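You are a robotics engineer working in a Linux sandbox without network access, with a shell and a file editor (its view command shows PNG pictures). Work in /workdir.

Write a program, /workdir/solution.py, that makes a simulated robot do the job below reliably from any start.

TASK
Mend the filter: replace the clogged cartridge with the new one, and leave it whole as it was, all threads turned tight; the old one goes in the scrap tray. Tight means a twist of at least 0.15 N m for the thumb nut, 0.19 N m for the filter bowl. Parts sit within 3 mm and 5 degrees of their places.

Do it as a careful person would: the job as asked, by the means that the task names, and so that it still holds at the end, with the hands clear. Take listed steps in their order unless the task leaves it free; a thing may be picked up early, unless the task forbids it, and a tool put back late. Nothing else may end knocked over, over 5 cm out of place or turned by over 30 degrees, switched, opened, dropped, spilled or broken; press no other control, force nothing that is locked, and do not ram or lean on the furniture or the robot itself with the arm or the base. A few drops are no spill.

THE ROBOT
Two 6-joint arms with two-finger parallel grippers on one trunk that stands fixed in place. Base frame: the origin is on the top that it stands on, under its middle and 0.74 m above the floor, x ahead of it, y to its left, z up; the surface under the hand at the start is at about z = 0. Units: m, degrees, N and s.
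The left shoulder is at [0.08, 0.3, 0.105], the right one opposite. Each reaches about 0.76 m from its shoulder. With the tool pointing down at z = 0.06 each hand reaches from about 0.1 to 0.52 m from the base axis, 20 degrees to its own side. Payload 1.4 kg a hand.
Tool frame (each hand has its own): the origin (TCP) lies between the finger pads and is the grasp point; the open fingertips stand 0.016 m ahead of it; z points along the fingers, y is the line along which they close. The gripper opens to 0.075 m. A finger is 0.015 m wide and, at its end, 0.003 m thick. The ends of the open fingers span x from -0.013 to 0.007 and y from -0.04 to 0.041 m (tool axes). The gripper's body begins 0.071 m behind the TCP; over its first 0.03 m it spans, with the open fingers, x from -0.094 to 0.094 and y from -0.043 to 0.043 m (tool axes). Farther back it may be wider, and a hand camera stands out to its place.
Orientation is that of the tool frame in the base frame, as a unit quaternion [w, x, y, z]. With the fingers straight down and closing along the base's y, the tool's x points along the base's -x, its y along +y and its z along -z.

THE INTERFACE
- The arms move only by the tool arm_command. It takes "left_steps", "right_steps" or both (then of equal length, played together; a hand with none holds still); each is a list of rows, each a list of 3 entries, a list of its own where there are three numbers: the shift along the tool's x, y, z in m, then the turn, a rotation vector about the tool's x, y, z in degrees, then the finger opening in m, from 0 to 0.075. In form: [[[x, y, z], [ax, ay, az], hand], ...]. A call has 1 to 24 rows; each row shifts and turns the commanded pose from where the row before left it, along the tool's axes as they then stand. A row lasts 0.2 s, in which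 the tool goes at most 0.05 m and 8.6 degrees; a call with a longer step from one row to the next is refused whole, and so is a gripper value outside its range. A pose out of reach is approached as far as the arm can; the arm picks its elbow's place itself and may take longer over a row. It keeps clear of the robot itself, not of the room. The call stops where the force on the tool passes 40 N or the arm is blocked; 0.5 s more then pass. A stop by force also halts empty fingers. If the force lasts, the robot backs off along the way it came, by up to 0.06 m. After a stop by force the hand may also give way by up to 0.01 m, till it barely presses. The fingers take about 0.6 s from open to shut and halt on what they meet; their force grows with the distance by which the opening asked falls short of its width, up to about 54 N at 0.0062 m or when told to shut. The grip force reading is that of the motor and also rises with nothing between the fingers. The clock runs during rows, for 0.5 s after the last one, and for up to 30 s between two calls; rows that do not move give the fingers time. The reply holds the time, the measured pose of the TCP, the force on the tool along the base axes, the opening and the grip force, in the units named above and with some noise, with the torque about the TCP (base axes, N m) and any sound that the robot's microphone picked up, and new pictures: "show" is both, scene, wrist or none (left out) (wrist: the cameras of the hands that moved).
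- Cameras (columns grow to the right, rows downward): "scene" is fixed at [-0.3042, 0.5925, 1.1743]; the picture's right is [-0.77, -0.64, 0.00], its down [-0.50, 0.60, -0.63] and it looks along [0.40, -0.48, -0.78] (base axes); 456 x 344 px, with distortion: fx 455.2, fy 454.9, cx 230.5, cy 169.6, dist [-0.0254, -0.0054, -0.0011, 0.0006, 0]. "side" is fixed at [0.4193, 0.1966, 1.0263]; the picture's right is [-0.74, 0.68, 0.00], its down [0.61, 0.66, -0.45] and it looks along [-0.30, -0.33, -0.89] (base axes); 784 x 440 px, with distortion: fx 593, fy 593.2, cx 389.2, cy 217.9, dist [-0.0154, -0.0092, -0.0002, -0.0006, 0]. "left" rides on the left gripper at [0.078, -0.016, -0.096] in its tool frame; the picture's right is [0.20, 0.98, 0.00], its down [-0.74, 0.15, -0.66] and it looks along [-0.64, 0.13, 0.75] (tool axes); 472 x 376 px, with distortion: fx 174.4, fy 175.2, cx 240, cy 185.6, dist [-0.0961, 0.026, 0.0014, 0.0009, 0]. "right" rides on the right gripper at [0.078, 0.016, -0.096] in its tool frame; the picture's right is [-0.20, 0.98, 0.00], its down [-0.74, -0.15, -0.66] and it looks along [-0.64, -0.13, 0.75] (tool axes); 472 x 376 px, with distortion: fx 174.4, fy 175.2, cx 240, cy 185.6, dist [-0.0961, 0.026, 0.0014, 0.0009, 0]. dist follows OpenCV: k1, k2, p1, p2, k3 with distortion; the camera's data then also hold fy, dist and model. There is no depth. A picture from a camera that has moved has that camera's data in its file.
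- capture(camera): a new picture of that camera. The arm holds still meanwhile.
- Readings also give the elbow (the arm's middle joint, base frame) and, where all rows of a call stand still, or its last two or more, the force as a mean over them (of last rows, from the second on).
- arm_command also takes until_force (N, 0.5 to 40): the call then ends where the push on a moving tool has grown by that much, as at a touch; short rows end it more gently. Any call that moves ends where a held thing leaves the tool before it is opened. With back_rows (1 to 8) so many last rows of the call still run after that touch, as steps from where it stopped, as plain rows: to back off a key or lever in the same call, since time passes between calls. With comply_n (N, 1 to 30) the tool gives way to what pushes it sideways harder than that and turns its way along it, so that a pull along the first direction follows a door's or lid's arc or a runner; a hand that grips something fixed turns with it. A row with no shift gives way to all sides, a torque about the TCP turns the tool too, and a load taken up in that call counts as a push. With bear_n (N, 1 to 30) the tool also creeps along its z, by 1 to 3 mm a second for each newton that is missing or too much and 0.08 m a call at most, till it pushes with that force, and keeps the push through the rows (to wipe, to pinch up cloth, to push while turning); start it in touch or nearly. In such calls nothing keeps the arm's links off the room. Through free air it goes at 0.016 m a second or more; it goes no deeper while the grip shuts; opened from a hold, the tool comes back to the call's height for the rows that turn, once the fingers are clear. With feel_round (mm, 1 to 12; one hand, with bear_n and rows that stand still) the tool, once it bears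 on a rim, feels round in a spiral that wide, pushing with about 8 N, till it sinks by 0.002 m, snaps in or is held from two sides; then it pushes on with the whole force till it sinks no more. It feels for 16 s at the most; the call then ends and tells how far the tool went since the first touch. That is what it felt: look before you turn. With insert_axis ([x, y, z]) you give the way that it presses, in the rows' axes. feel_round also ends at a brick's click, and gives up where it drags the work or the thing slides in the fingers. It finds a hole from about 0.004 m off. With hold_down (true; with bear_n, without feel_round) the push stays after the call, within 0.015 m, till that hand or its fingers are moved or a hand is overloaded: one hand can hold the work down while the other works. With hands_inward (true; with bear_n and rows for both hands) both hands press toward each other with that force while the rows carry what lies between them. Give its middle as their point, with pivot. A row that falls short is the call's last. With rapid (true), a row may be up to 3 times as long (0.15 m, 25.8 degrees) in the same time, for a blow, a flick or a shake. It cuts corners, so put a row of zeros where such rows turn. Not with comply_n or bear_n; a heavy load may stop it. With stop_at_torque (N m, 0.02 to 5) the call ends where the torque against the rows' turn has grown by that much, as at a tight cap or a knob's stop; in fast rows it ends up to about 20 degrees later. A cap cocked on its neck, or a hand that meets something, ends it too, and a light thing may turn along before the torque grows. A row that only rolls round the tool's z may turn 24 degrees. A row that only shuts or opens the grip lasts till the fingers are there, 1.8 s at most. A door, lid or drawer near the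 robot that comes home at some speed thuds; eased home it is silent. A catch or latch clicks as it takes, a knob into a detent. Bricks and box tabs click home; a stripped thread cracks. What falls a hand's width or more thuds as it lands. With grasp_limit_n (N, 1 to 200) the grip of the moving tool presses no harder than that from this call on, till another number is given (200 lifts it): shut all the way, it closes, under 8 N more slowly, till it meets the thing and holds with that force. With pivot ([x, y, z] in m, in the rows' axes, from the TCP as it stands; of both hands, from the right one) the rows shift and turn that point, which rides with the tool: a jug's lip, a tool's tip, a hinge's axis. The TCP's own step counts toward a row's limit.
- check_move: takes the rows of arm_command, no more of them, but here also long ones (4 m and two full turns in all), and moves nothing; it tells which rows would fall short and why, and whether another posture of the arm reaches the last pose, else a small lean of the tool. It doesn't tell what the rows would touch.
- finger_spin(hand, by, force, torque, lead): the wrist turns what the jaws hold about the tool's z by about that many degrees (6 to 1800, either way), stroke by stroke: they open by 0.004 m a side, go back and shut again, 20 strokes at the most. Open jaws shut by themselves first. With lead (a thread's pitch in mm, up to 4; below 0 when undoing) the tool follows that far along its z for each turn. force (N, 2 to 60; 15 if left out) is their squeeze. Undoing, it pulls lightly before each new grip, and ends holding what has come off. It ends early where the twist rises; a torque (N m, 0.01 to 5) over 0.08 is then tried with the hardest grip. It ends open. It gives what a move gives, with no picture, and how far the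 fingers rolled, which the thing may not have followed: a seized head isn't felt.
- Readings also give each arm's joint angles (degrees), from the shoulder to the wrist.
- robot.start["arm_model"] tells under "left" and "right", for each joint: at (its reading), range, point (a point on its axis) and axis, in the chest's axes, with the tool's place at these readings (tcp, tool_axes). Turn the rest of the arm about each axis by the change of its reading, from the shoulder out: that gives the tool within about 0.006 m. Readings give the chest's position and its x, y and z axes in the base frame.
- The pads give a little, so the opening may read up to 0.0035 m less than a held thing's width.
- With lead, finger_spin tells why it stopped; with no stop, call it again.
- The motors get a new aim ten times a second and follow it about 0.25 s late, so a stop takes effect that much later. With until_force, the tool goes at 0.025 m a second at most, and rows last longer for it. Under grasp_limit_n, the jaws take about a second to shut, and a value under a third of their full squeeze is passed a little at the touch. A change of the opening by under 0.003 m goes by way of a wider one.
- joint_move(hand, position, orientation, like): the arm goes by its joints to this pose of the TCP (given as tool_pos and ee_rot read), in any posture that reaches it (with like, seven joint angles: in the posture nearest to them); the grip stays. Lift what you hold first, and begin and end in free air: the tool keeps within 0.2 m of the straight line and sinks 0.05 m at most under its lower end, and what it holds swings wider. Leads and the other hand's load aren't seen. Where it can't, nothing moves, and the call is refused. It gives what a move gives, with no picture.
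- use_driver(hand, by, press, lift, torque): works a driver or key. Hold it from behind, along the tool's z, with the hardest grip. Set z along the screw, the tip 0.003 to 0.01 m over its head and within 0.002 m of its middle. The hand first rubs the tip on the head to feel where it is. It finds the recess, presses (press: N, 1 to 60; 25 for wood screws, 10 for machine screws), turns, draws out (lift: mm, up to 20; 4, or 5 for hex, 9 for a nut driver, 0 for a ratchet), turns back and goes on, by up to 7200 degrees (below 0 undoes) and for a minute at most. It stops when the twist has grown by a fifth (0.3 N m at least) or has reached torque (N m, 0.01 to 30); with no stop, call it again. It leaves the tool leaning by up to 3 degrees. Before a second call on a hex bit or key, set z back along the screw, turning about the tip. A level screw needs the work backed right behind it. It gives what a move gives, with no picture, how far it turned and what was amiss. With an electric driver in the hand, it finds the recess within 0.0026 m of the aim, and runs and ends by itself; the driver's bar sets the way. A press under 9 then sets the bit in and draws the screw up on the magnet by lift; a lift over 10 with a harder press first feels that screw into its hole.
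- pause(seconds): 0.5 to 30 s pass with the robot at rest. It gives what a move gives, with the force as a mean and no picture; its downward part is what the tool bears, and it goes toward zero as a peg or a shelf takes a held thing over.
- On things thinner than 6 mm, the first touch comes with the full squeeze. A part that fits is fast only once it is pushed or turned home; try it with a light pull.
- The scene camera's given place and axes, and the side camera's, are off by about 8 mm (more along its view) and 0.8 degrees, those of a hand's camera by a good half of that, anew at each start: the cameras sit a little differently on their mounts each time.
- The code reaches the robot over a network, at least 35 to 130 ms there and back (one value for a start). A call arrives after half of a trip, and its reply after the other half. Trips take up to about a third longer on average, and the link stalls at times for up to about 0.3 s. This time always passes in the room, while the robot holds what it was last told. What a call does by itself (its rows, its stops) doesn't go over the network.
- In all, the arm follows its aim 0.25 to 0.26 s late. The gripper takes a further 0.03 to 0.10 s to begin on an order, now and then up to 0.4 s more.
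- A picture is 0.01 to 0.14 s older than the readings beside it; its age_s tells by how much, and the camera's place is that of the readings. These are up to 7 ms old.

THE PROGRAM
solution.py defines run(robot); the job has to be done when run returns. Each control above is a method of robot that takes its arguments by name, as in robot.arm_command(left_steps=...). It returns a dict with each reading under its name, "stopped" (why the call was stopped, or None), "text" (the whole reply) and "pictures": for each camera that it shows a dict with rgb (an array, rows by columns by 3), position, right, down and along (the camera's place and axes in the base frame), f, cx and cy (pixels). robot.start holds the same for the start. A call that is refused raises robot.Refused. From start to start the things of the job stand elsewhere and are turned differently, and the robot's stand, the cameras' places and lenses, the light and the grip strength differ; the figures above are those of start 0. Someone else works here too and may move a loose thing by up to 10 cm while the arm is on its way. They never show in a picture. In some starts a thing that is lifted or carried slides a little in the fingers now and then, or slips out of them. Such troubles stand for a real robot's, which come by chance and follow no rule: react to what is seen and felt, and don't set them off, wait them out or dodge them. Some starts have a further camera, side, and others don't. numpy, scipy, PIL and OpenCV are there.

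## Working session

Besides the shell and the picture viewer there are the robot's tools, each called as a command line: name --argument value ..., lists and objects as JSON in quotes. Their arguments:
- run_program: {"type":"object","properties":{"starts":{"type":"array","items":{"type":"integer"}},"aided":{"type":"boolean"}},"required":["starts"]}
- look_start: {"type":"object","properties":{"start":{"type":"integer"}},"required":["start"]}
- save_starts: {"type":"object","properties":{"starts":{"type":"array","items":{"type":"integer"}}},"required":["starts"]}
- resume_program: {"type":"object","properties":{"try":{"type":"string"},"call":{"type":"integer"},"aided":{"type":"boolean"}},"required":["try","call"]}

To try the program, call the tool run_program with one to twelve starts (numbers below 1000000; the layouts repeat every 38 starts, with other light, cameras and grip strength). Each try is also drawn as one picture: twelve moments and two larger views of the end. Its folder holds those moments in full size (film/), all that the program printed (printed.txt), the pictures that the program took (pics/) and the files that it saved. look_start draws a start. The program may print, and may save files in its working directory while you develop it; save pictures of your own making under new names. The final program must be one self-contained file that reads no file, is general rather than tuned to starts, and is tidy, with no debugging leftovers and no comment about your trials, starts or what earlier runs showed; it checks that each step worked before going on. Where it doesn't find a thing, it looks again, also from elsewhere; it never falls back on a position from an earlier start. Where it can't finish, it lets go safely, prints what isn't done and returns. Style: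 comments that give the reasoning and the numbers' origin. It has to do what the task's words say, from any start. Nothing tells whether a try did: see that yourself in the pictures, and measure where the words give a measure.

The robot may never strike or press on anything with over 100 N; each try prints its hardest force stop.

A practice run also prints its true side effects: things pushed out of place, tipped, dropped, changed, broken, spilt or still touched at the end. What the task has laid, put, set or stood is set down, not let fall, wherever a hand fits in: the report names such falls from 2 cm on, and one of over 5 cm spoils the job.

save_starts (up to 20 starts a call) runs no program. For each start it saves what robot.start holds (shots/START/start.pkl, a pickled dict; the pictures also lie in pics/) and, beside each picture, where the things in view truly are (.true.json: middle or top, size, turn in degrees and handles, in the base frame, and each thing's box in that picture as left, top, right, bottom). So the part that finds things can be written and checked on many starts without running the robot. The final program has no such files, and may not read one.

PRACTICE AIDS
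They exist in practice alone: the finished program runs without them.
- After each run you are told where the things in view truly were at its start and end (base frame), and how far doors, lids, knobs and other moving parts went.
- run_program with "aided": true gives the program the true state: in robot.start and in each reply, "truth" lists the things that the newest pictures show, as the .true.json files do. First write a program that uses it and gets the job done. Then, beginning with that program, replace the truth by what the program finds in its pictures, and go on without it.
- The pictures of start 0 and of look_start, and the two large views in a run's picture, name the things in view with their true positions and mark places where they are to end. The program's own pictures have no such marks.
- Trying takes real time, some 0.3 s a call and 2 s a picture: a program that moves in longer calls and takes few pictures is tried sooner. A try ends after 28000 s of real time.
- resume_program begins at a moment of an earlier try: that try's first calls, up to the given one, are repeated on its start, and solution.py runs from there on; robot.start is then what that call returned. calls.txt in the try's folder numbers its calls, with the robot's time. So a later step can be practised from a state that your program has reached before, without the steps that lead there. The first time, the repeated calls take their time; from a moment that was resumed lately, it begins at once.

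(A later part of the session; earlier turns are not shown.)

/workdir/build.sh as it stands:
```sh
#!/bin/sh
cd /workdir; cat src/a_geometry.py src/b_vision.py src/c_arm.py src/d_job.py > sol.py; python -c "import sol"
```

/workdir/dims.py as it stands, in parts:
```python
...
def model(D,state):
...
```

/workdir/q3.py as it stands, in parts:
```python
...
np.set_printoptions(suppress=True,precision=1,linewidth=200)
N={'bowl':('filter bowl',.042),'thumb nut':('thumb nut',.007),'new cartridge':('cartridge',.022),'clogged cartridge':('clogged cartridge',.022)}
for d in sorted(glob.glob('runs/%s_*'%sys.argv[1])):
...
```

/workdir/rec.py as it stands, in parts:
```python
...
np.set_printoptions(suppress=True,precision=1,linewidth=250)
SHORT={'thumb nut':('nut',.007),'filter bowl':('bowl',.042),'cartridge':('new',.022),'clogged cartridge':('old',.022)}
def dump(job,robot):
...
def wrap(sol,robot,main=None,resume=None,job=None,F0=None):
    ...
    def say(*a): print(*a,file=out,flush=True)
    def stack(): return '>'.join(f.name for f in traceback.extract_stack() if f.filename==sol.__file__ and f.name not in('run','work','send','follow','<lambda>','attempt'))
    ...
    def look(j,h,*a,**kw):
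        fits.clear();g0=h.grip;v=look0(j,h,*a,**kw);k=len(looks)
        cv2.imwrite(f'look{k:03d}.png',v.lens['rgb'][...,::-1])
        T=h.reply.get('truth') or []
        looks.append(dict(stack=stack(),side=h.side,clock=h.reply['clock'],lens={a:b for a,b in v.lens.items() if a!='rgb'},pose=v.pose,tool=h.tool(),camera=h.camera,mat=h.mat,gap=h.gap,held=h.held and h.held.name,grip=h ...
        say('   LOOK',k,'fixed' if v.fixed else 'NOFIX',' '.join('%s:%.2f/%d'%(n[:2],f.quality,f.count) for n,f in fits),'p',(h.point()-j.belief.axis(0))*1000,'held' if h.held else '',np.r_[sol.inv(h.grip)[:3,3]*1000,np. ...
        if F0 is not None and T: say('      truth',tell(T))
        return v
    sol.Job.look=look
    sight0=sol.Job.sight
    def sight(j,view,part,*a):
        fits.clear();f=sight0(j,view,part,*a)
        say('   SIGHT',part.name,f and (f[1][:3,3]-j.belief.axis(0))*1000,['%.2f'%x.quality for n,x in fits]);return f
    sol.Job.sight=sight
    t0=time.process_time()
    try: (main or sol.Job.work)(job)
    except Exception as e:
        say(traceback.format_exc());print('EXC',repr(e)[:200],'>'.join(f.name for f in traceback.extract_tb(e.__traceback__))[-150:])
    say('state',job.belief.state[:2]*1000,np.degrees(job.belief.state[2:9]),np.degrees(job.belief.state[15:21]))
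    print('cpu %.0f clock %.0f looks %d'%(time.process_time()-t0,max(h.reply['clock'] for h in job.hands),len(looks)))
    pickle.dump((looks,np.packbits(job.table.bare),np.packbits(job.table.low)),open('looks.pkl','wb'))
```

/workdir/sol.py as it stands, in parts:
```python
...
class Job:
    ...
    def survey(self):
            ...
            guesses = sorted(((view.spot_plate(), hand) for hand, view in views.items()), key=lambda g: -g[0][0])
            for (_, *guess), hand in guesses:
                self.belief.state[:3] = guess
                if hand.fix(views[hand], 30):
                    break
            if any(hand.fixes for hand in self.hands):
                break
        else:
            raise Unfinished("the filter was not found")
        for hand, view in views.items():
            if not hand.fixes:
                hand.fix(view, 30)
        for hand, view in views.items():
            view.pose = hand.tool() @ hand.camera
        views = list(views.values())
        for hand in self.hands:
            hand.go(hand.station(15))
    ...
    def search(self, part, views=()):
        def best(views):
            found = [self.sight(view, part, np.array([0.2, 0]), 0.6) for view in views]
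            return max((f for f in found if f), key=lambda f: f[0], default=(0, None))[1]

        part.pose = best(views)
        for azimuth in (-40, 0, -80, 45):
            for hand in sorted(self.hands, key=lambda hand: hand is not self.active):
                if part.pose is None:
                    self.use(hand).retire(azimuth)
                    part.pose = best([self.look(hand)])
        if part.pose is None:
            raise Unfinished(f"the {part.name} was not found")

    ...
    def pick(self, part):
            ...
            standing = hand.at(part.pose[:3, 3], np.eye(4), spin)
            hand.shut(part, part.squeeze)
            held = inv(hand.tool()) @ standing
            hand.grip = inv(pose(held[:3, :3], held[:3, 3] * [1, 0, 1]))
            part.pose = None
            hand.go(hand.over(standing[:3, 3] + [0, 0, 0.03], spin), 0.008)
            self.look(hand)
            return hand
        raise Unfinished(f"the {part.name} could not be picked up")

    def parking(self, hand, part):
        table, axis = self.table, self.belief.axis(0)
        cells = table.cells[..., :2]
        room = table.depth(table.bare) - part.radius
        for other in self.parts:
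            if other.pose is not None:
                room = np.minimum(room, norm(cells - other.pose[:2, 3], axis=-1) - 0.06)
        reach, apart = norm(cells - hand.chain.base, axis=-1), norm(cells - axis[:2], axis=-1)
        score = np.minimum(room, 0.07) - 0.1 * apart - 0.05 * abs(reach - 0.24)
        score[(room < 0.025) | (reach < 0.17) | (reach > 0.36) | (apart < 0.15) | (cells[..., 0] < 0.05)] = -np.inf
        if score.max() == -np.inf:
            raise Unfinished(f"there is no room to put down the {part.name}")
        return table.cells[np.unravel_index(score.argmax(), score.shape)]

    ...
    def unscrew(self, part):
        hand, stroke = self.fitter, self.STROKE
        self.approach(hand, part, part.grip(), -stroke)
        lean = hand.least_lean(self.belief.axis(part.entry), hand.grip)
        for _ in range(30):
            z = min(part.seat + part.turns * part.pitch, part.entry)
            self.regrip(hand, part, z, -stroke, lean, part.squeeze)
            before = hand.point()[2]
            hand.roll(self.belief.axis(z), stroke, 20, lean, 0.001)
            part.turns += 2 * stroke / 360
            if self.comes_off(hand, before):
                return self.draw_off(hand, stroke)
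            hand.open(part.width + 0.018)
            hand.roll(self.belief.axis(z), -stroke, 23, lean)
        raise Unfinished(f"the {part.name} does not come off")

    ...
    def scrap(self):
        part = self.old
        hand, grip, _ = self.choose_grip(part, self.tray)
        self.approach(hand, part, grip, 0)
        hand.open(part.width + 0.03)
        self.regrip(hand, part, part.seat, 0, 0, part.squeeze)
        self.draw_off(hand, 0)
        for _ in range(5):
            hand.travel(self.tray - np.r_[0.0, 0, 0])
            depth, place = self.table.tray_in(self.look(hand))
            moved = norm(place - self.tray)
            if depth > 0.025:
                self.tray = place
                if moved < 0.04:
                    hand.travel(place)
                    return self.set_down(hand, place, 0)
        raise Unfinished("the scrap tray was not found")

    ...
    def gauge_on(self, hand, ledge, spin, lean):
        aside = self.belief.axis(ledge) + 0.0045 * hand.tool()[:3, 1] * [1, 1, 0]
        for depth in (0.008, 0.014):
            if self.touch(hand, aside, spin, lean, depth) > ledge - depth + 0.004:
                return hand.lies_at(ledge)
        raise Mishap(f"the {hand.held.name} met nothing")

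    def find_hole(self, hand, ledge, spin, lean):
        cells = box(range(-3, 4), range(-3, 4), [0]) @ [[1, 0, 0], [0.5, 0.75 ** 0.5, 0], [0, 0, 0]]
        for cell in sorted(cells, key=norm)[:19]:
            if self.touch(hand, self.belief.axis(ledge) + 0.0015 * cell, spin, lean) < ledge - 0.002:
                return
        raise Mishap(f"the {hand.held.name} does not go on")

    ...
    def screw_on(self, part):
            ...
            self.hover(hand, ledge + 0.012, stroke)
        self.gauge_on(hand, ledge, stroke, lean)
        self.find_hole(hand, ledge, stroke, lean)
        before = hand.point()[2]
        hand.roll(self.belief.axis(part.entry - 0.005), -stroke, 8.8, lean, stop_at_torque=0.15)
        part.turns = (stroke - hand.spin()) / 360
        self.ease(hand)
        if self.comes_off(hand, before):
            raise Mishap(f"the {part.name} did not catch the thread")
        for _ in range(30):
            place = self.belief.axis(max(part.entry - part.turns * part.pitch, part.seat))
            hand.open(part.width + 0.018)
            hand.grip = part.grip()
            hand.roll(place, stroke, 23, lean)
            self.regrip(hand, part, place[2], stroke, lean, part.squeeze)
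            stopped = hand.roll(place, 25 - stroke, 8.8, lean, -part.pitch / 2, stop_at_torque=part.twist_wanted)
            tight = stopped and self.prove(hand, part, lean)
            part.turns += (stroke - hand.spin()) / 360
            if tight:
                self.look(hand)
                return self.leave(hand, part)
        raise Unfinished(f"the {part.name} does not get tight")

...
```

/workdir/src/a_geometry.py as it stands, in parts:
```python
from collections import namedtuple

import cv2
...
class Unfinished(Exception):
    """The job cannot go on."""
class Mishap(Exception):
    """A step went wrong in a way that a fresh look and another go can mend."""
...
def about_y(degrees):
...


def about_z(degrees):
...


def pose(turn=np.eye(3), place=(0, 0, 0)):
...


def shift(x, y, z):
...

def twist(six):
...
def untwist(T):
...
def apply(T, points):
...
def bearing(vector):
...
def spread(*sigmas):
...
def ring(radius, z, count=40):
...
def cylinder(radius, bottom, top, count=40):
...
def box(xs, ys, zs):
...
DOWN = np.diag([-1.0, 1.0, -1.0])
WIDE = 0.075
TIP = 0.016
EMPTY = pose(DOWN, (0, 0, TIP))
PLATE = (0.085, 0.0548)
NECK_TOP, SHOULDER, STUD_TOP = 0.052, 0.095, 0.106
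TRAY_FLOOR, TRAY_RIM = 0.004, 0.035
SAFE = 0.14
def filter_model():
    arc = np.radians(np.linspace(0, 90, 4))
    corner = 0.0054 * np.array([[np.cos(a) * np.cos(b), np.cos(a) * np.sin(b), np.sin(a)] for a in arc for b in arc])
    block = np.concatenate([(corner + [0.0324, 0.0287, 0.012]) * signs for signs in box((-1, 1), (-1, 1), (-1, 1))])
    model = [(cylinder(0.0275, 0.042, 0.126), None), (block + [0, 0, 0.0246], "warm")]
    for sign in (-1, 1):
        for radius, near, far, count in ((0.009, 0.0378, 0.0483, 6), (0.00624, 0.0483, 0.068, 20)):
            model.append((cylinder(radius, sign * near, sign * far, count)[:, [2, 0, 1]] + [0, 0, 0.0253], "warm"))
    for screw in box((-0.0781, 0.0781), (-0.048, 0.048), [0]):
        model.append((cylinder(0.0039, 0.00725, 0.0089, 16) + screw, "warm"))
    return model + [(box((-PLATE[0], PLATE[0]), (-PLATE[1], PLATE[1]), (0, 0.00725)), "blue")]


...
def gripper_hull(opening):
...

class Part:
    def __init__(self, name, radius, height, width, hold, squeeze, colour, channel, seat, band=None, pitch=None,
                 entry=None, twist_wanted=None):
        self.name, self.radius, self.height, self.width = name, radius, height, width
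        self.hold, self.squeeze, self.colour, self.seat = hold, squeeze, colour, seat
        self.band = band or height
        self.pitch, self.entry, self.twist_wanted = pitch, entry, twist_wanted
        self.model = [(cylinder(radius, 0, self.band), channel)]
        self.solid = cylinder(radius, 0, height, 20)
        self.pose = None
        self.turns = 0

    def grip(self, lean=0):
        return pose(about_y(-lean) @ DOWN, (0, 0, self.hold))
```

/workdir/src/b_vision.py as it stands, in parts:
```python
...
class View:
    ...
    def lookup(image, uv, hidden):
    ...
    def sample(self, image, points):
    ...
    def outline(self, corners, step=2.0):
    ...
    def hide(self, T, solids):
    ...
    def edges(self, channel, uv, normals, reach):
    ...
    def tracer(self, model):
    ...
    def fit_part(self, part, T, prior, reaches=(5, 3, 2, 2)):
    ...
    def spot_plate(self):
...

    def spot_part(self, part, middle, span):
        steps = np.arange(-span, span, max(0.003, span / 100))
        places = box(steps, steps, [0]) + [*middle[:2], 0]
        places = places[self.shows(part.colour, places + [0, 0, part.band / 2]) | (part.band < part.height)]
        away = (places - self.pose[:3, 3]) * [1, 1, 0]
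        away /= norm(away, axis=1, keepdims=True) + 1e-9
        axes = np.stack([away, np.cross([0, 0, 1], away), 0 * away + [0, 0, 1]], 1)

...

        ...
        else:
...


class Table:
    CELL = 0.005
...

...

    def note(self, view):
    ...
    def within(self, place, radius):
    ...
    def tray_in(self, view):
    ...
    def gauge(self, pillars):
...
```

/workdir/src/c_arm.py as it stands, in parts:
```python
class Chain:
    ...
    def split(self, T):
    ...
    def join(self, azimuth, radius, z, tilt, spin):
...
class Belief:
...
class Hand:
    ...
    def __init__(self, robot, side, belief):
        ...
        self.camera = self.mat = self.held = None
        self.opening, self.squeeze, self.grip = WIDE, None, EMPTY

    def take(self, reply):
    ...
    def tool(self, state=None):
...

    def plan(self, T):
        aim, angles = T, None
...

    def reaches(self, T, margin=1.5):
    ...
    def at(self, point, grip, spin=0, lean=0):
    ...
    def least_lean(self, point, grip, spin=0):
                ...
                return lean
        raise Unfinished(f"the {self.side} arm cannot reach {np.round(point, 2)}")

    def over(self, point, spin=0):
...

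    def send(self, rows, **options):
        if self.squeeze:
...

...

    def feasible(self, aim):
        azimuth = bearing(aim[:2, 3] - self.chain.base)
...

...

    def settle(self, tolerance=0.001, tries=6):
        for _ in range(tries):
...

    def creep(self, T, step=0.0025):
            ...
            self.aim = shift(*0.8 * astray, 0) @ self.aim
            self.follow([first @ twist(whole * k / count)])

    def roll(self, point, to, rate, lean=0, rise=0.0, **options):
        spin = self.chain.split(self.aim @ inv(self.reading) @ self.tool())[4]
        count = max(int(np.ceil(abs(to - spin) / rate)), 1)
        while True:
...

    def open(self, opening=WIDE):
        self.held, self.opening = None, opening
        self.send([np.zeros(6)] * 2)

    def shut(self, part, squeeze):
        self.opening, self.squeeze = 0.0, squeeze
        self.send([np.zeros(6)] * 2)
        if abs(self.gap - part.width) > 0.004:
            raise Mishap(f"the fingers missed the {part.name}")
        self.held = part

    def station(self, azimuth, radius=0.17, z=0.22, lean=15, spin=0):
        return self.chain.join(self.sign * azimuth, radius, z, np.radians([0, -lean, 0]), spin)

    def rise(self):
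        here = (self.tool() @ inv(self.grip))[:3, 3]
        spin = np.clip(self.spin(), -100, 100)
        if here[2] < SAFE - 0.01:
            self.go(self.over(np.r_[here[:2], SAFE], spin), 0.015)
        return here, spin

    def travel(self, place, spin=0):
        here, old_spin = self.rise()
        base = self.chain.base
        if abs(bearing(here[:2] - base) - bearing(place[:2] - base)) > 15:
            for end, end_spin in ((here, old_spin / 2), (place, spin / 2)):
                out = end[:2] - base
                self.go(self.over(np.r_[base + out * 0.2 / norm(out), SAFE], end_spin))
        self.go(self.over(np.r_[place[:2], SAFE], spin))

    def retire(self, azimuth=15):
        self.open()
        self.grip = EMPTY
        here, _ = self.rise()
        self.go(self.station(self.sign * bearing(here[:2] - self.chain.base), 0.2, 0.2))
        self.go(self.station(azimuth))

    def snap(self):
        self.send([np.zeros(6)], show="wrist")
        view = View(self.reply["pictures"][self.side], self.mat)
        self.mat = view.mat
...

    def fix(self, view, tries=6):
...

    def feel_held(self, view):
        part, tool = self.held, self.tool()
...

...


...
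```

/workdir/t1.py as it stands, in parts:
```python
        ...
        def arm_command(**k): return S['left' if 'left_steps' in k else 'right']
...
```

```bash
cd /workdir && mkdir -p bak && cp -r src bak/src_022 && python - <<'E'
import re
p='src/a_geometry.py';s=open(p).read()
s=s.replace('''from collections import namedtuple
''','''from collections import Counter, namedtuple
''')
s=s.replace('''TIP = 0.016
EMPTY = pose(DOWN, (0, 0, TIP))
PLATE = (0.085, 0.0548)
''','''TIP, PAD = 0.016, 0.010
FREE = TIP - PAD + 0.015
PLATE, PLATE_TOP = (0.085, 0.0548), 0.00725
''')
s=s.replace("cylinder(0.0039, 0.00725, 0.0089, 16)","cylinder(0.0039, PLATE_TOP, 0.0089, 16)").replace("(0, 0.00725)), \"blue\")","(0, PLATE_TOP)), \"blue\")")
i=s.index('class Part:')
s=s[:i]+'''def held_at(height, lean=0):
    return pose(about_y(-lean) @ DOWN, (0, 0, height)) @ shift(0, 0, -PAD)


def upright(T):
    return T[2, 2] > 0.5


Thread = namedtuple("Thread", "pitch twist")


class Part:
    def __init__(self, name, radius, height, width, hold, squeeze, seat, entry, thread=None, colour="grey", band=None):
        self.name, self.radius, self.height, self.width = name, radius, height, width
        self.hold, self.squeeze, self.seat, self.entry, self.thread = hold, squeeze, seat, entry, thread
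        self.colour, self.band, self.clear = colour, band or height, band is not None
        self.opening = min(WIDE, width + 0.03)
        self.solid = cylinder(radius, 0, height, 20)
        self.model = [(cylinder(radius, 0, self.band), "red" if colour == "red" else "dark")]
        if self.clear:
            self.model.insert(0, (cylinder(width / 2, band, height), None))
            self.core = ring(0.92 * radius, 0, 16)
        else:
            self.core = cylinder(0.7 * radius, -0.4 * height, 0.4 * height, 8)
        self.pose, self.level = None, seat

    def middle(self, T=None):
        return apply(self.pose if T is None else T, np.array([0, 0, self.height / 2]))


'''
open(p,'w').write(s)

p='src/b_vision.py';s=open(p).read()
i=s.index('    def spot_part');j=s.index('class Table')
s=s[:i]+'''    def spot_part(self, part, turns, middle, span):
        def share(points, unseen):
            values, seen = self.sample(self.colour[part.colour], points)
            return np.where(seen, values, unseen).mean(1)

        steps = np.arange(-span, span, max(0.003, span / 120))
        grid = box(steps, steps, [part.band / 2 if upright(turns[0]) else part.radius]) + [*middle[:2], 0]
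        spots = []
        for turn in turns:
            core = part.core @ turn.T
            places = grid[share(grid[:, None] + core[::5], 0) > 0.2]
            rays = places - self.pose[:3, 3]
            across = np.cross(rays, [1e-6, 0, 1])
            sideways = [way / norm(way, axis=1, keepdims=True) for way in (across, np.cross(rays, across))]
            ways = ring(1, 0, 12)[:, :2] @ np.stack(sideways, 1)
            along = ways @ turn[:, 2:]
            extent = part.band / 2 * abs(along) + part.radius * np.sqrt(abs(1 - along ** 2))
            score = share(places[:, None] + core, 0.4) - share(places[:, None] + ways * (extent + 0.008), 0.3)
            spots += [(score[k], places[k], turn) for k in np.flatnonzero(score > 0.45)]
        spots.sort(key=lambda spot: -spot[0])
        guesses = []
        while spots and len(guesses) < 4:
            _, place, turn = spots[0]
            guesses.append(pose(turn, place) @ shift(0, 0, -part.band / 2))
            spots = [spot for spot in spots if norm(spot[1] - place) > 2 * part.radius]
        return guesses

    def wall_contrast(self, part, T):
        points, directions = self.outline(apply(inv(self.pose) @ T, part.model[0][0]))
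        beyond = apply(inv(T) @ self.pose, points)[:, 2] > part.band + 0.01
        uv, normals = self.normals(points[beyond], directions[beyond])
        seen = self.lookup(self.hidden, uv, self.hidden)[1]
        if seen.sum() < 10:
            return 0
        return np.median(np.maximum(*[self.edges("dark", uv[seen], sign * normals[seen], 2)[1] for sign in (1, -1)]))


'''+s[j:]
open(p,'w').write(s)

p='src/c_arm.py';s=open(p).read()
s=s.replace('''        self.opening, self.squeeze, self.grip = WIDE, None, EMPTY
''','''        self.opening, self.squeeze = WIDE, None
        self.grip, self.slant, self.taken = held_at(FREE), np.eye(4), None
''')
s=s.replace('''    def plan(self, T):''','''    def load(self):
        return inv(self.grip) @ self.slant

    def plan(self, T):''')
s=s.replace('''        raise Unfinished(f"the {self.side} arm cannot reach {np.round(point, 2)}")''','''        raise Mishap(f"the {self.side} arm cannot reach {np.round(point, 2)}")''')
i=s.index('    def send(');j=s.index('    def feasible')
s=s[:i]+'''    def steps(self, rows):
        return [[row[:3].tolist(), np.degrees(row[3:]).tolist(), self.opening] for row in rows]

    def send(self, rows, **options):
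        if self.squeeze:
            options["grasp_limit_n"] = self.squeeze
        stopped = None
        while rows and not stopped:
            self.take(self.robot.arm_command(**{self.side + "_steps": self.steps(rows[:24])}, **options))
            rows, stopped = rows[24:], self.reply["stopped"]
        behind = norm((self.reading - self.aim)[:3, 3]) > 0.025
        if stopped or (behind and norm(self.reply[self.side + "_contact_force"]) < 15):
            self.aim = self.reading
        if self.held and (self.gap < self.held.width - 0.005 or "left the tool" in (stopped or "")):
            part, self.held = self.held, None
            raise Mishap(f"the {part.name} left the fingers")
        if stopped and "torque grew" not in stopped:
            raise Mishap(stopped)
        if behind and not stopped:
            raise Mishap(f"the {self.side} arm was held back")
        return stopped

    def rows_through(self, aims):
        return [untwist(inv(a) @ b) for a, b in zip([self.aim] + aims, aims)]

    def follow(self, aims, **options):
        rows, self.aim = self.rows_through(aims), aims[-1]
        return self.send(rows, **options)

'''+s[j:]
i=s.index('    def go(');j=s.index('    def settle')
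s=s[:i]+'''    def path(self, start, T, step):
        goal = self.plan(T)[0]
        first, last = self.chain.split(start), self.chain.split(goal)
        whole = untwist(inv(start) @ goal)
        count = int(max(norm(whole[:3]) / step, np.degrees(norm(whole[3:])) / 8)) + 1
        while count < 100:
            aims = [self.feasible(self.chain.join(*[a + (b - a) * k / count for a, b in zip(first, last)]))
                    for k in range(1, count + 1)]
            rows = np.array([untwist(inv(a) @ b) for a, b in zip([start] + aims, aims)])
            excess = max(norm(rows[:, :3], axis=1).max() / 0.045, np.degrees(norm(rows[:, 3:], axis=1).max()) / 8.5)
            if excess < 1:
                return aims
            count = int(count * excess) + 1
        raise Mishap(f"the {self.side} arm has no smooth way")

    def go(self, T, step=0.025, **options):
        self.follow(self.path(self.aim, T, step), **options)

    def has_way(self, point, spin):
        aims = [self.aim]
        try:
            for T in self.route(point, spin) + [self.at(point, self.grip, spin)]:
                aims += self.path(aims[-1], T, 0.04)
        except Mishap:
            return False
        rows = self.rows_through([aims[int(k)] for k in np.linspace(1, len(aims) - 1, 24)])
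        return "fall short" not in self.robot.check_move(**{self.side + "_steps": self.steps(rows)})["text"]

'''+s[j:]
s=s.replace('''            self.follow([first @ twist(whole * k / count)])
''','''            self.follow([first @ twist(whole * k / count)])
            if self.reading[2, 3] - self.aim[2, 3] > 0.0075:
                return True
        return False
''')
i=s.index('    def open(');j=s.index('    def snap')
s=s[:i]+'''    def open(self, opening=WIDE):
        self.held, self.opening = None, opening
        self.send([np.zeros(6)] * 2)

    def free(self):
        self.grip = pose(self.grip[:3, :3], (0, 0, FREE)) @ shift(0, 0, -PAD)

    def shut(self, part):
        self.opening, self.squeeze = 0.0, part.squeeze
        self.send([np.zeros(6)] * 2)
        if abs(self.gap - part.width) > 0.004:
            raise Mishap(f"the fingers missed the {part.name}")
        self.held, self.slant = part, np.eye(4)
        self.taken = self.load()

    def station(self, azimuth, radius=0.17, z=0.22, lean=15, spin=0):
        return self.chain.join(self.sign * azimuth, radius, z, np.radians([0, -lean, 0]), spin)

    def rise(self):
        here = self.point()
        if here[2] < SAFE - 0.01:
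            self.go(self.over(np.r_[here[:2], SAFE], np.clip(self.spin(), -100, 100)), 0.015)

    def route(self, place, spin):
        here, base, stops = self.point(), self.chain.base, []
        if abs(bearing(here[:2] - base) - bearing(place[:2] - base)) > 15:
            for end, end_spin in ((here, np.clip(self.spin(), -100, 100)), (place, spin)):
                out = end[:2] - base
                stops.append((base + out * np.clip(norm(out), 0.16, 0.2) / norm(out), end_spin))
        return [self.over(np.r_[xy, SAFE], spin) for xy, spin in stops + [(place[:2], spin)]]

    def travel(self, place, spin=0):
        self.rise()
        for T in self.route(place, spin):
            self.go(T)

    def retire(self, azimuth=15):
        self.open()
        self.free()
        self.rise()
        self.go(self.station(self.sign * bearing(self.point()[:2] - self.chain.base), 0.2, 0.2))
        self.go(self.station(azimuth))

'''+s[j:]
i=s.index('    def feel_held')
s=s[:i]+'''    def find_filter(self, view, guess):
        belief = self.belief
        before = belief.state, belief.cov
        belief.state, belief.cov = np.r_[guess[1:], belief.state[3:]], belief.cov + Belief().cov
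        if not self.fix(view, 30):
            belief.state, belief.cov = before
        return belief.state is not before[0]

    def feel_held(self, view):
        down = self.tool()[:3, :3].T @ [0, 0, -1]

        def fit(start, prior):
            found = view.fit(view.tracer(self.held.model), lambda x: inv(self.camera) @ twist(x) @ start, prior,
                             (5, 3, 2, 2))
            return found.quality, twist(found.x) @ start

        quality, load = fit(self.taken, spread(0.0003, 0.0005, 0.002, 0.008, 0.015, 1e-4))
        if quality < 0.7:
            loose = spread(0.003, 0.0005, 0.003, 0.008, 0.08, 1e-4)
            better, slid = max((fit(shift(*down * [way, 0, way]) @ self.taken, loose)
                                for way in (0, 0.005, 0.01, 0.015, 0.02)), key=lambda found: found[0])
            if better > max(quality + 0.2, 0.6):
                quality, load, self.taken = better, slid, slid
        if quality > 0.4:
            self.grip = self.slant @ inv(load)

    def lies_at(self, z):
        held = self.tool() @ inv(self.grip)
        ray = held[:3, 3] - (self.tool() @ self.camera)[:3, 3]
        self.grip = inv(shift(*ray * (z - held[2, 3]) / ray[2]) @ held) @ self.tool()
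        self.taken = self.load()


'''
open(p,'w').write(s)
E
cat > src/d_job.py <<'E'
Stance = namedtuple("Stance", "hand grip point spin lean penalty")


class Job:
    STROKE = 100
    SPINS = (0, 30, -30, 60, -60, 90, -90)
    TIPPED = 40

    def __init__(self, robot):
        self.robot, self.belief, self.table = robot, Belief(), Table()
        self.hands = [Hand(robot, side, self.belief) for side in ("left", "right")]
        self.bowl = Part("filter bowl", 0.028, 0.084, 0.052, 0.045, 35, 0.042, 0.048, Thread(0.002, 0.19), band=0.012)
        self.nut = Part("thumb nut", 0.0133, 0.014, 0.0259, 0.010, 50, 0.096, 0.102, Thread(0.001, 0.15), "red")
        self.old, self.new = (Part(name, 0.0149, 0.044, 0.0285, 0.030, 15, NECK_TOP, SHOULDER)
                              for name in ("clogged cartridge", "new cartridge"))
        self.new.level = None
        self.parts = [self.bowl, self.nut, self.old, self.new]
        self.tray = self.active = self.fitter = self.stance = None
        self.failed = Counter()

    def use(self, hand):
        if self.active not in (None, hand):
            self.active.retire()
        self.active = hand
        return hand

    def look(self, hand, must_fix=False):
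        view = hand.snap()
        hidden = view.hidden.copy()
        if hand.held:
            view.hide(inv(hand.camera) @ hand.load(), [hand.held.solid])
        view.fixed = hand.fix(view) or (must_fix and hand.find_filter(view, view.spot_plate()))
        if hand.held:
            view.hidden, hidden = hidden, view.hidden
            hand.feel_held(view)
            view.hidden = hidden
        self.table.note(view)
        return view

    def fixed_views(self):
        return [View(self.robot.capture(camera=name)["pictures"][name])
                for name in ("scene", "side") if name in self.robot.start["pictures"]]

    def survey(self):
        for hand in self.hands:
            hand.retire(-40)
        for azimuth in (-40, -15, -65):
            views = {}
            for hand in self.hands:
                hand.go(hand.station(azimuth))
                views[hand] = hand.snap()
            guesses = sorted(((view.spot_plate(), hand) for hand, view in views.items()), key=lambda g: -g[0][0])
            if any(hand.find_filter(views[hand], guess) for guess, hand in guesses):
                break
        else:
            raise Unfinished("the filter was not found")
        for hand, view in views.items():
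            if not hand.fixes:
                hand.fix(view, 30)
        for hand, view in views.items():
            view.pose = hand.tool() @ hand.camera
        views = list(views.values())
        for hand in self.hands:
            hand.go(hand.station(15))
            views.append(self.look(hand))
        views += self.fixed_views()
        for view in views:
            self.table.note(view)
        self.tray = max((self.table.tray_in(view) for view in views), key=lambda found: found[0])[1]
        self.search(self.new, np.array([0.2, 0]), views)
        work = self.belief.axis(self.nut.entry)
        self.fitter = max(self.hands, key=lambda hand: hand.plan(hand.at(work, held_at(self.nut.hold)))[1])

    def floor(self, place):
        if (abs(apply(inv(self.belief.filter_pose()), place)[:2]) < PLATE).all():
            return PLATE_TOP
        return TRAY_FLOOR if norm((place - self.tray)[:2]) < 0.06 else 0

    def sight(self, view, part, middle, span):
        found = []
        others = [other.middle() for other in self.parts if other is not part and other.pose is not None]
        for turns in ([np.eye(3)], [about_z(yaw) @ about_y(90) for yaw in range(0, 180, 20)]):
            for T in view.spot_part(part, turns, middle, span):
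                T = shift(0, 0, self.floor(T[:3, 3])) @ T
                prior = spread(0.005, 0.005, 0.0003, 1e-4, 1e-4, 0.2)
                fits = [view.fit_part(part, T, prior)]
                if part.clear and not upright(T):
                    fits.append(view.fit_part(part, T @ pose(about_y(180), (0, 0, part.band)), prior))
                    fits.sort(key=lambda fit: -view.wall_contrast(part, fit[0]))
                T, fit = fits[0]
                place = part.middle(T)[:2]
                if fit.quality > 0.55 and norm(place - self.belief.axis(0)[:2]) > 0.04 and all(
                        norm(place - other[:2]) > 0.025 for other in others):
                    found.append((fit.quality + 0.1 * upright(T) - norm(place - middle[:2]), T))
        return max(found, key=lambda f: f[0], default=(-np.inf, None))

    def search(self, part, middle, views=()):
        def best(views):
            found = [self.sight(view, part, middle, 0.6) for view in views]
            return max(found, key=lambda f: f[0], default=(0, None))[1]

        part.pose = best(views)
        for azimuth in (-40, 0, -80, 45):
            for hand in sorted(self.hands, key=lambda hand: norm(hand.chain.base - middle[:2])):
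                if part.pose is None:
                    self.use(hand).retire(azimuth)
                    part.pose = best([self.look(hand)])
        if part.pose is None:
            raise Unfinished(f"the {part.name} was not found")

    def level_in(self, view, part):
        prior = spread(0.001, 0.001, 0.003, 0.03, 0.03, 1e-4)
        T, fit = max((view.fit_part(part, pose(place=self.belief.axis(z)), prior) for z in (part.seat, part.entry)),
                     key=lambda found: found[1].quality)
        return T[2, 3] if fit.quality > 0.6 else None

    def pillars(self, but):
        filter_pose = self.belief.filter_pose()
        pillars = [(apply(filter_pose, place), radius, top) for places, radius, top in (
            (box([0], [0], [0]), 0.028, 0.126),
            (box((-0.02, 0.02), (-0.016, 0.016), [0]), 0.023, 0.042),
            (box((-0.06, -0.045, 0.045, 0.06), [0], [0]), 0.01, 0.034),
            (box((-0.057, 0, 0.057), (-0.027, 0.027), [0]), 0.033, PLATE_TOP)) for place in places]
        pillars += [(np.zeros(3), 0.03, 1)] + [(hand.chain.base, 0.04, 0.2) for hand in self.hands]
        for part in self.parts:
            if part.pose is not None:
                top = -1 if part is but else apply(part.pose, part.solid)[:, 2].max()
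                pillars += [(apply(part.pose, np.array([0, 0, z * part.height])), part.radius, top) for z in (0.2, 0.8)]
        return pillars

    def choose(self, part, stances):
        room, hull = self.table.gauge(self.pillars(part)), gripper_hull(part.opening)

        def cost(stance):
            hand, grip, point, spin, lean, penalty = stance
            tight = max(0.025 - room(apply(hand.at(point, grip, spin), hull)), 0) * 1000
            tried = self.failed[hand, lean, round(spin / 30)]
            return penalty + tight + abs(spin) / 30 + 2 * (hand is not self.active) + 10 * tried

        for stance in sorted(stances, key=cost):
            hand, grip, point, spin, lean, _ = stance
            if hand.reaches(hand.at(point, grip, spin)):
                self.use(hand).rise()
                hand.grip = grip
                if hand.has_way(point, spin):
                    self.stance = hand, lean, round(spin / 30)
                    return stance
        raise Unfinished(f"no arm can reach the place for the {part.name}")

    def carriers(self, part):
        if part.thread:
            return [(self.fitter, 0)]
        return [(hand, lean) for hand in self.hands for lean in (10, 20, 30, 40)
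                if hand.reaches(hand.at(self.belief.axis(STUD_TOP + 0.01), held_at(part.hold, lean)))]

    def stances_at(self, part):
        if upright(part.pose):
            point = part.pose[:3, 3] + [0, 0, part.hold - FREE]
            return [Stance(hand, held_at(FREE, lean), point, spin, lean, lean / 3)
                    for hand, lean in self.carriers(part) for spin in self.SPINS]
        stances = []
        for hand in self.hands:
            for T in [part.pose] + [part.pose @ pose(about_y(180), (0, 0, part.height))] * (not part.clear):
                point = apply(T, np.array([0, 0, part.hold])) - [0, 0, FREE]
                heading = bearing(T[:3, 2]) - bearing(point[:2] - hand.chain.base)
                for spin, tipped in ((heading, -self.TIPPED), (heading + 180, self.TIPPED)):
                    spin = (spin + 180) % 360 - 180
                    stances += [Stance(hand, held_at(FREE, lean), point, spin, lean, 20 * (lean == 0))
                                for lean in (tipped, 0) if abs(spin) < 110]
        return stances

    def close_in(self, part, stance):
        hand, _, point, spin, _, _ = stance
        planned, seen = part.middle(), part.pose
        top = apply(part.pose, part.solid)[:, 2].max()
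        hand.travel(point, spin)
        for span, allowed, z, step in ((0.15, 0.025, top, 0.025), (0.04, 0.01, point[2] + 0.003, 0.012),
                                       (0.02, 0.006, point[2], 0.012)):
            before = part.middle()
            part.pose = self.sight(self.look(hand), part, before, span)[1]
            if part.pose is None or norm(part.middle() - before) > allowed or abs(part.pose[:3, 2] @ seen[:3, 2]) < 0.97:
                return False
            target = np.r_[(point + part.middle() - planned)[:2], z]
            if z == top:
                hand.go(hand.over(target, spin))
                hand.open(part.opening)
            else:
                hand.go(hand.at(target, hand.grip, spin), step, until_force=22)
                hand.settle(0.0015)
        foot = hand.at(np.r_[target[:2], apply(part.pose, part.solid)[:, 2].min()], np.eye(4), spin)
        hand.shut(part)
        held = inv(hand.tool()) @ foot
        hand.grip = inv(pose(held[:3, :3], held[:3, 3] * [1, 0, 1]))
        if not upright(part.pose):
            hand.slant = inv(foot) @ part.pose
        hand.taken, part.pose = hand.load(), None
        hand.go(hand.over(foot[:3, 3] + [0, 0, 0.03], spin), 0.008)
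        return True

    def pick(self, part):
        for _ in range(10):
            if part.pose is None:
                self.search(part, self.active.point(), [self.look(self.active)])
            standing, stance = upright(part.pose), self.choose(part, self.stances_at(part))
            hand = stance.hand
            hand.open()
            if not self.close_in(part, stance):
                hand.rise()
            elif standing:
                return hand
            elif stance.lean:
                hand.rise()
                load, hand.grip = hand.load(), held_at(part.hold, -stance.lean)
                hand.slant = hand.grip @ load
                self.park(hand)
            else:
                self.park(hand, (90, -90))
        raise Unfinished(f"the {part.name} could not be picked up")

    def take(self, part):
        if self.active and self.active.held is part:
            return self.active
        if part.level is None:
            return self.pick(part)
        return self.unscrew(part) if part.thread else self.slide_off(part)

    def parking(self, hand, part):
        table, axis = self.table, self.belief.axis(0)
        cells = table.cells[..., :2]
        room = table.depth(table.bare) - part.radius
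        for other in self.parts:
            if other.pose is not None:
                room = np.minimum(room, norm(cells - other.middle()[:2], axis=-1) - 0.06)
        reach, apart = norm(cells - hand.chain.base, axis=-1), norm(cells - axis[:2], axis=-1)
        score = np.minimum(room, 0.07) - 0.1 * apart - 0.05 * abs(reach - 0.24)
        score[(room < 0.025) | (reach < 0.17) | (reach > 0.36) | (apart < 0.15) | (cells[..., 0] < 0.05)] = -np.inf
        places = []
        while len(places) < 8 and score.max() > -np.inf:
            places.append((table.cells[np.unravel_index(score.argmax(), score.shape)], score.max()))
            score[table.within(places[-1][0], 0.05)] = -np.inf
        return places

    def touch(self, hand, place, spin, lean, depth=0.02):
        hand.go(hand.at(place + [0, 0, 0.007], hand.grip, spin, lean), 0.006)
        if not hand.creep(hand.at(place - [0, 0, depth], hand.grip, spin, lean)):
            raise Mishap(f"the {hand.held.name} met nothing")
        return hand.point()[2]

    def ease(self, hand):
        hand.follow([shift(0, 0, max(hand.reading[2, 3] - hand.aim[2, 3] - 0.001, 0)) @ hand.aim])

    def set_down(self, hand, place, spin):
        part = hand.held
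        hand.go(hand.over(place + [0, 0, 0.025], spin), 0.015)
        self.look(hand)
        self.touch(hand, place, spin, 0)
        self.ease(hand)
        hand.open(part.opening)
        hand.free()
        hand.go(hand.over(place + [0, 0, part.height + 0.005], spin), 0.012)
        part.pose = self.sight(self.look(hand), part, place, 0.06)[1]
        if part.pose is None:
            raise Mishap(f"the {part.name} is not where it was put")

    def park(self, hand, spins=SPINS):
        part = hand.held
        for _ in range(5):
            stances = [Stance(hand, hand.grip, place, spin, None, -300 * score)
                       for place, score in self.parking(hand, part) for spin in spins]
            _, _, place, spin, _, _ = self.choose(part, stances)
            hand.travel(place, spin)
            view = self.look(hand)
            patch = self.table.within(place, part.radius + 0.02)
            mat, seen = view.sample(view.colour["mat"], self.table.cells[patch])
            if (seen & ~mat).sum() < 6:
                return self.set_down(hand, place, spin)
            self.table.bare[patch] &= mat | ~seen
        raise Unfinished(f"there is no room to put down the {part.name}")

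    def hover(self, hand, z, spin):
        for _ in range(4):
            hand.go(hand.over(self.belief.axis(z), spin), 0.015)
            hand.settle()
            view = self.look(hand, must_fix=True)
            if view.fixed and norm(hand.point()[:2] - self.belief.axis(z)[:2]) < (0.001 if hand.held else 0.002):
                break
        if not view.fixed:
            raise Mishap("the filter is not in sight")
        return view

    def approach(self, hand, lean, spin):
        self.use(hand).open()
        hand.free()
        hand.rise()
        hand.grip = held_at(FREE, lean)
        hand.travel(self.belief.axis(0), spin)
        return self.hover(hand, SAFE, spin)

    def straddle(self, hand, part, lean, spin):
        self.approach(hand, lean, spin)
        self.hover(hand, max(part.level + part.height, STUD_TOP), spin)
        hand.open(part.opening)
        hand.grip = held_at(part.hold, lean)

    def regrip(self, hand, part, spin, lean, **options):
        hand.go(hand.at(self.belief.axis(part.level), hand.grip, spin, lean), 0.012, **options)
        hand.settle(0.0015, 4)
        hand.shut(part)

    def comes_off(self, hand, z):
        rest = hand.aim
        hand.follow([shift(0, 0, 0.004 * k) @ rest for k in (1, 2, 3)])
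        if hand.point()[2] > z + 0.007:
            return True
        hand.follow([rest])
        return False

    def draw_off(self, hand, spin):
        z, hand.held.level = hand.point()[2], None
        while z < STUD_TOP + 0.015:
            z += 0.02
            hand.go(hand.over(self.belief.axis(z), spin), 0.007)
        return hand

    def unscrew(self, part):
        hand, stroke = self.fitter, self.STROKE
        self.straddle(hand, part, 0, -stroke)
        lean = hand.least_lean(self.belief.axis(part.entry), hand.grip)
        self.regrip(hand, part, -stroke, lean, until_force=22)
        for _ in range(30):
            before = hand.point()[2]
            hand.roll(self.belief.axis(part.level), stroke, 20, lean, 0.001)
            part.level = min(part.level + part.thread.pitch * 2 * stroke / 360, part.entry)
            if self.comes_off(hand, before):
                return self.draw_off(hand, stroke)
            hand.open(part.width + 0.018)
            hand.roll(self.belief.axis(part.level), -stroke, 23, lean)
            self.regrip(hand, part, -stroke, lean)
        raise Unfinished(f"the {part.name} does not come off")

    def slide_off(self, part):
        goal = self.tray + [0, 0, part.hold - FREE]
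        stance = self.choose(part, [Stance(hand, held_at(FREE, lean), goal, spin, lean, lean / 3)
                                    for hand, lean in self.carriers(part) for spin in self.SPINS])
        self.straddle(stance.hand, part, stance.lean, 0)
        self.regrip(stance.hand, part, 0, 0, until_force=22)
        return self.draw_off(stance.hand, 0)

    def put_aside(self, part):
        self.park(self.take(part))

    def scrap(self, part):
        hand = self.take(part)
        for _ in range(5):
            spin = self.choose(part, [Stance(hand, hand.grip, self.tray, spin, None, 0) for spin in self.SPINS]).spin
            hand.travel(self.tray, spin)
            depth, place = self.table.tray_in(self.look(hand))
            if depth < 0.025:
                depth, place = max((self.table.tray_in(view) for view in self.fixed_views()), key=lambda f: f[0])
            elif norm(place - self.tray) < 0.04:
                self.tray = place
                hand.travel(place, spin)
                return self.set_down(hand, place, spin)
            self.tray = place
        raise Unfinished("the scrap tray was not found")

    def find_hole(self, hand, ledge, through, spin, lean):
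        cells = box(range(-3, 4), range(-3, 4), [0]) @ [[1, 0, 0], [0.5, 0.75 ** 0.5, 0], [0, 0, 0]]
        for cell in sorted(cells, key=norm)[:19]:
            z = self.touch(hand, self.belief.axis(ledge) + 0.0015 * cell, spin, lean, ledge - through + 0.025)
            if z < through:
                return
            ledge = min(ledge, z)
        raise Mishap(f"the {hand.held.name} does not go on")

    def leave(self, hand, part):
        hand.open(part.opening)
        hand.free()
        level = self.level_in(self.hover(hand, max(part.seat + part.height, STUD_TOP) + 0.005, hand.spin()), part)
        if level is None or level > part.seat + 0.005:
            raise Mishap(f"the {part.name} is not on its seat")
        part.level = part.seat

    def insert(self, part):
        hand = self.take(part)
        hand.travel(self.belief.axis(0))
        self.hover(hand, STUD_TOP + 0.012, 0)
        self.find_hole(hand, STUD_TOP, part.seat + 0.008, 0, 0)
        self.ease(hand)
        self.leave(hand, part)

    def screw_on(self, part):
        hand, stroke, pitch = self.take(part), self.STROKE, part.thread.pitch
        hand.travel(self.belief.axis(0), stroke)
        lean = hand.least_lean(self.belief.axis(part.entry), held_at(part.hold))
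        ledge = part.entry + 0.004
        self.hover(hand, STUD_TOP + 0.012, stroke)
        if ledge < SHOULDER:
            for z in (0.1, 0.08):
                hand.go(hand.over(self.belief.axis(z), stroke), 0.01)
            self.hover(hand, ledge + 0.012, stroke)
        self.touch(hand, self.belief.axis(ledge) + 0.0045 * hand.tool()[:3, 1] * [1, 1, 0], stroke, lean)
        hand.lies_at(ledge)
        self.find_hole(hand, ledge, ledge - 0.002, stroke, lean)
        before = hand.point()[2]
        hand.roll(self.belief.axis(part.entry - 0.005), -stroke, 8.8, lean, stop_at_torque=0.15)
        self.ease(hand)
        if self.comes_off(hand, before):
            raise Mishap(f"the {part.name} did not catch the thread")
        part.level = part.entry - pitch * (stroke - hand.spin()) / 360
        for _ in range(30):
            place = self.belief.axis(part.level)
            hand.open(part.width + 0.018)
            hand.grip = held_at(part.hold)
            hand.roll(place, stroke, 23, lean)
            self.regrip(hand, part, stroke, lean)
            stopped = hand.roll(place, 25 - stroke, 8.8, lean, -pitch / 2, stop_at_torque=part.thread.twist)
            tight = stopped and self.prove(hand, part, lean)
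            part.level = max(part.level - pitch * (stroke - hand.spin()) / 360, part.seat)
            if tight and part.level > part.seat + pitch:
                raise Mishap(f"the {part.name} binds before its seat")
            if tight:
                return self.leave(hand, part)
        raise Unfinished(f"the {part.name} does not get tight")

    def prove(self, hand, part, lean):
        twists = [0]
        for to in np.arange(hand.spin() - 3, -self.STROKE - 5, -3)[:12]:
            hand.roll(self.belief.axis(part.seat), to, 8, lean)
            twists.append(hand.torque)
            if min(twists[-2:]) > part.thread.twist + 0.22:
                return True
        return False

    def recover(self, part):
        hand = self.active
        here = hand.point()
        if hand.held and norm(here[:2] - self.belief.axis(0)[:2]) < 0.01 and here[2] < STUD_TOP + 0.015:
            self.ease(hand)
            if self.comes_off(hand, hand.point()[2]):
                self.draw_off(hand, hand.spin())
            else:
                hand.open(part.opening)
        if hand.held and upright(hand.slant) and abs(hand.slant[2, 2]) > 0.999:
            return hand.rise()
        if hand.held:
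            return self.park(hand)
        hand.open(part.opening)
        hand.free()
        hand.rise()
        views = [self.look(hand), self.approach(hand, 0, 0)]
        level = self.level_in(views[1], part)
        if level is None:
            part.level = None
            self.search(part, here, views)
        elif part.level is None:
            part.pose, part.level = None, np.clip(level, part.seat, part.entry)

    def attempt(self, step, part):
        self.failed.clear()
        for again in range(8):
            try:
                if again:
                    self.recover(part)
                return step(part)
            except Mishap as mishap:
                print(f"Another go: {mishap}.")
                self.failed[self.stance] += 1
        raise Unfinished(f"the {part.name} gave trouble time and again")

    def work(self):
        self.survey()
        self.attempt(self.put_aside, self.bowl)
        self.attempt(self.put_aside, self.nut)
        self.attempt(self.scrap, self.old)
        self.attempt(self.insert, self.new)
        self.attempt(self.screw_on, self.nut)
        self.attempt(self.screw_on, self.bowl)
        self.active.retire()


def run(robot):
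    Job(robot).work()
E
./build.sh; python - <<'E'
p='/workdir/rec.py';s=open(p).read()
s=s.replace("""say('   SIGHT',part.name,f and (f[1][:3,3]-j.belief.axis(0))*1000,['%.2f'%x.quality for n,x in fits]);return f""","""say('   SIGHT',part.name,f[1] is not None and ((f[1][:3,3]-j.belief.axis(0))*1000,'up' if sol.upright(f[1]) else 'lying %.0f'%sol.bearing(f[1][:3,2])),['%.2f'%x.quality for n,x in fits]);return f""")
s=s.replace("grip=h.grip,","grip=h.grip,slant=h.slant,")
s=s.replace("""    t0=time.process_time()
""","""    way0=sol.Hand.has_way
    def has_way(h,p,sp):
        ok=way0(h,p,sp);say('   WAY',h.side,(p-job.belief.axis(0))*1000,'sp%.0f'%sp,'lean %.0f'%np.degrees(np.arcsin(h.grip[0,2])),ok);return ok
    sol.Hand.has_way=has_way
    lev0=sol.Job.level_in
    def level_in(j,v,part):
        fits.clear();z=lev0(j,v,part);say('   LEVEL',part.name,z and '%.1f'%(z*1000),['%.2f'%x.quality for n,x in fits]);return z
    sol.Job.level_in=level_in
    sol.print=lambda *a:(say('>>>',*a),print(*[str(x)[:110] for x in a],'@%.0f'%max(h.reply['clock'] for h in job.hands)))
    t0=time.process_time()
""")
open(p,'w').write(s)
E
```

```text
(no output)
```

```bash
cd /workdir && sed -i 's/if hand.held and upright(hand.slant) and abs(hand.slant\[2, 2\]) > 0.999:/if hand.held and hand.slant[2, 2] > 0.999:/' src/d_job.py && ./build.sh && cat > t2.py <<'E'
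"""sight() against the truth on recorded looks: t2.py GLOB STEP [parts]"""
import sys,pickle,numpy as np,glob,time,collections
sys.path.insert(0,'.');import sol,ov,util
from sol import *
np.set_printoptions(suppress=True,precision=1,linewidth=200)
class R: start=util.load(0)
J=Job(R);N={'filter bowl':J.bowl,'thumb nut':J.nut,'cartridge':J.new,'clogged cartridge':J.old}
res=collections.defaultdict(list);t0=time.time();n=0
for d in sorted(glob.glob('runs/'+sys.argv[1])):
    looks=pickle.load(open(d+'/looks.pkl','rb'))[0];known={}
    for k,l in enumerate(looks):
        if l['F0'] is None: continue
        for t in l['truth']: known[t['name']]=t
        if l['held'] or k%int(sys.argv[2]): continue
        v,_=ov.view(d[5:],k,looks);J.belief.state=l['state'];off=[*l['state'][:2],0]-l['F0']
        J.tray=np.array(known['scrap tray']['centre'])+off if 'scrap tray' in known else np.zeros(3)
        C={n:np.array(t['centre'])+off for n,t in known.items() if n in N}
        for name,part in N.items():
            if len(sys.argv)>3 and name[:2] not in sys.argv[3]: continue
            for nn,p in N.items(): p.pose=pose(place=C[nn]-[0,0,p.height/2]) if nn in C and C[nn][2]<.05 else None
            c=C.get(name);loose=c is not None and c[2]<.05
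            vis=loose and v.sample(v.hidden,part.solid+c-[0,0,part.height/2])[1].mean()>.7 and norm(c-v.pose[:3,3])<.4
            q,T=J.sight(v,part,(c if vis else l['point'])+[.02,.02,0],0.15 if vis else 0.6);n+=1
            if T is None:
                res[name].append('miss' if vis else 'none')
                if vis: print(d[9:],k,name,'missed, d %.2f'%norm(c-v.pose[:3,3]))
                continue
            e=norm((part.middle(T)-c)[:2]) if loose else 1;up=known[name].get('tilt',0)%180<45 if loose else None
            if e>.02 or up!=upright(T):
                res[name].append('FALSE' if e>.02 else 'turn');print(d[9:],k,name,res[name][-1],'vis' if vis else '','q%.2f'%(q+norm(part.middle(T)[:2]-((c if vis else l['point'])+[.02,.02,0])[:2])-.1*upright(T)),'up' if upright(T) else 'lying',(part.middle(T)-J.belief.axis(0))*1000,'d %.2f'%norm(part.middle(T)-v.pose[:3,3]))
            else: res[name].append('ok');res[name+' err'].append(e*1000)
for k,r in res.items(): print(k,np.percentile(r,[50,90,100]) if 'err' in k else dict(collections.Counter(r)))
print('s per sight',(time.time()-t0)/n)
E
timeout 570 python t2.py '022_start[1368]' 3 | tail -60
```

```text
start1 3 filter bowl FALSE  q0.93 up [-503.   202.2   42. ] d 0.63
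start1 9 filter bowl FALSE  q0.77 up [-310.1  -75.9   42. ] d 0.44
start1 18 filter bowl FALSE  q0.70 lying [462.6 345.9  28. ] d 0.52
start1 33 thumb nut FALSE  q0.56 lying [-43.8 119.1  13.3] d 0.30
start1 33 clogged cartridge missed, d 0.35
start3 0 filter bowl FALSE  q0.71 lying [  9.2 285.9  28. ] d 0.28
start3 0 cartridge FALSE  q0.83 up [490.8 234.7  22. ] d 0.64
start3 0 clogged cartridge FALSE  q0.83 up [490.8 234.7  22. ] d 0.64
start3 3 filter bowl FALSE  q0.78 lying [365.1  25.8  28. ] d 0.46
start3 18 filter bowl FALSE  q0.67 lying [ 40.9 207.8  28. ] d 0.43
start3 24 filter bowl FALSE  q0.78 lying [467.5  -8.1  28. ] d 0.47
start3 24 cartridge FALSE  q0.59 lying [  53.3 -653.7   14.9] d 0.54
start3 24 clogged cartridge FALSE  q0.59 lying [  53.3 -653.7   14.9] d 0.54
start3 33 thumb nut FALSE  q0.63 lying [-32.4 207.7  13.3] d 0.39
start3 33 cartridge FALSE  q0.58 up [54.9 18.9 29.3] d 0.33
start3 33 clogged cartridge FALSE  q0.58 up [54.9 18.9 29.3] d 0.33
start3 39 filter bowl FALSE  q0.81 lying [-172.  -411.2   27.9] d 0.52
start6 9 filter bowl FALSE  q0.60 lying [-10.5 -42.8  35.3] d 0.23
start6 12 filter bowl FALSE  q0.72 lying [-51.2 114.6  28. ] d 0.22
start6 18 filter bowl FALSE  q0.58 lying [  33.1 -278.4   28. ] d 0.27
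start6 18 cartridge missed, d 0.15
start6 27 filter bowl FALSE  q0.73 up [137.3   9.5  42. ] d 0.36
start6 27 cartridge FALSE  q0.69 up [127.9   2.6  22. ] d 0.35
start6 27 clogged cartridge FALSE  q0.69 up [127.9   2.6  22. ] d 0.35
start6 33 cartridge FALSE  q0.56 lying [ 30.4 -29.5  14.9] d 0.32
start8 3 filter bowl FALSE  q0.88 up [-493.2  200.6   42. ] d 0.61
start8 12 filter bowl FALSE  q0.71 lying [-255.8 -499.2   28. ] d 0.63
start8 24 cartridge FALSE  q0.63 up [ 27.9 -55.3  29.2] d 0.40
filter bowl {'none': 9, 'FALSE': 14, 'ok': 11}
thumb nut {'none': 26, 'ok': 6, 'FALSE': 2}
cartridge {'ok': 12, 'none': 15, 'FALSE': 6, 'miss': 1}
cartridge err [2.  3.6 4.2]
clogged cartridge {'none': 23, 'miss': 1, 'FALSE': 4, 'ok': 6}
thumb nut err [1.3 4.8 7. ]
filter bowl err [0.6 1.6 1.8]
clogged cartridge err [1.2 2.2 2.6]
s per sight 0.7085075904341305
```

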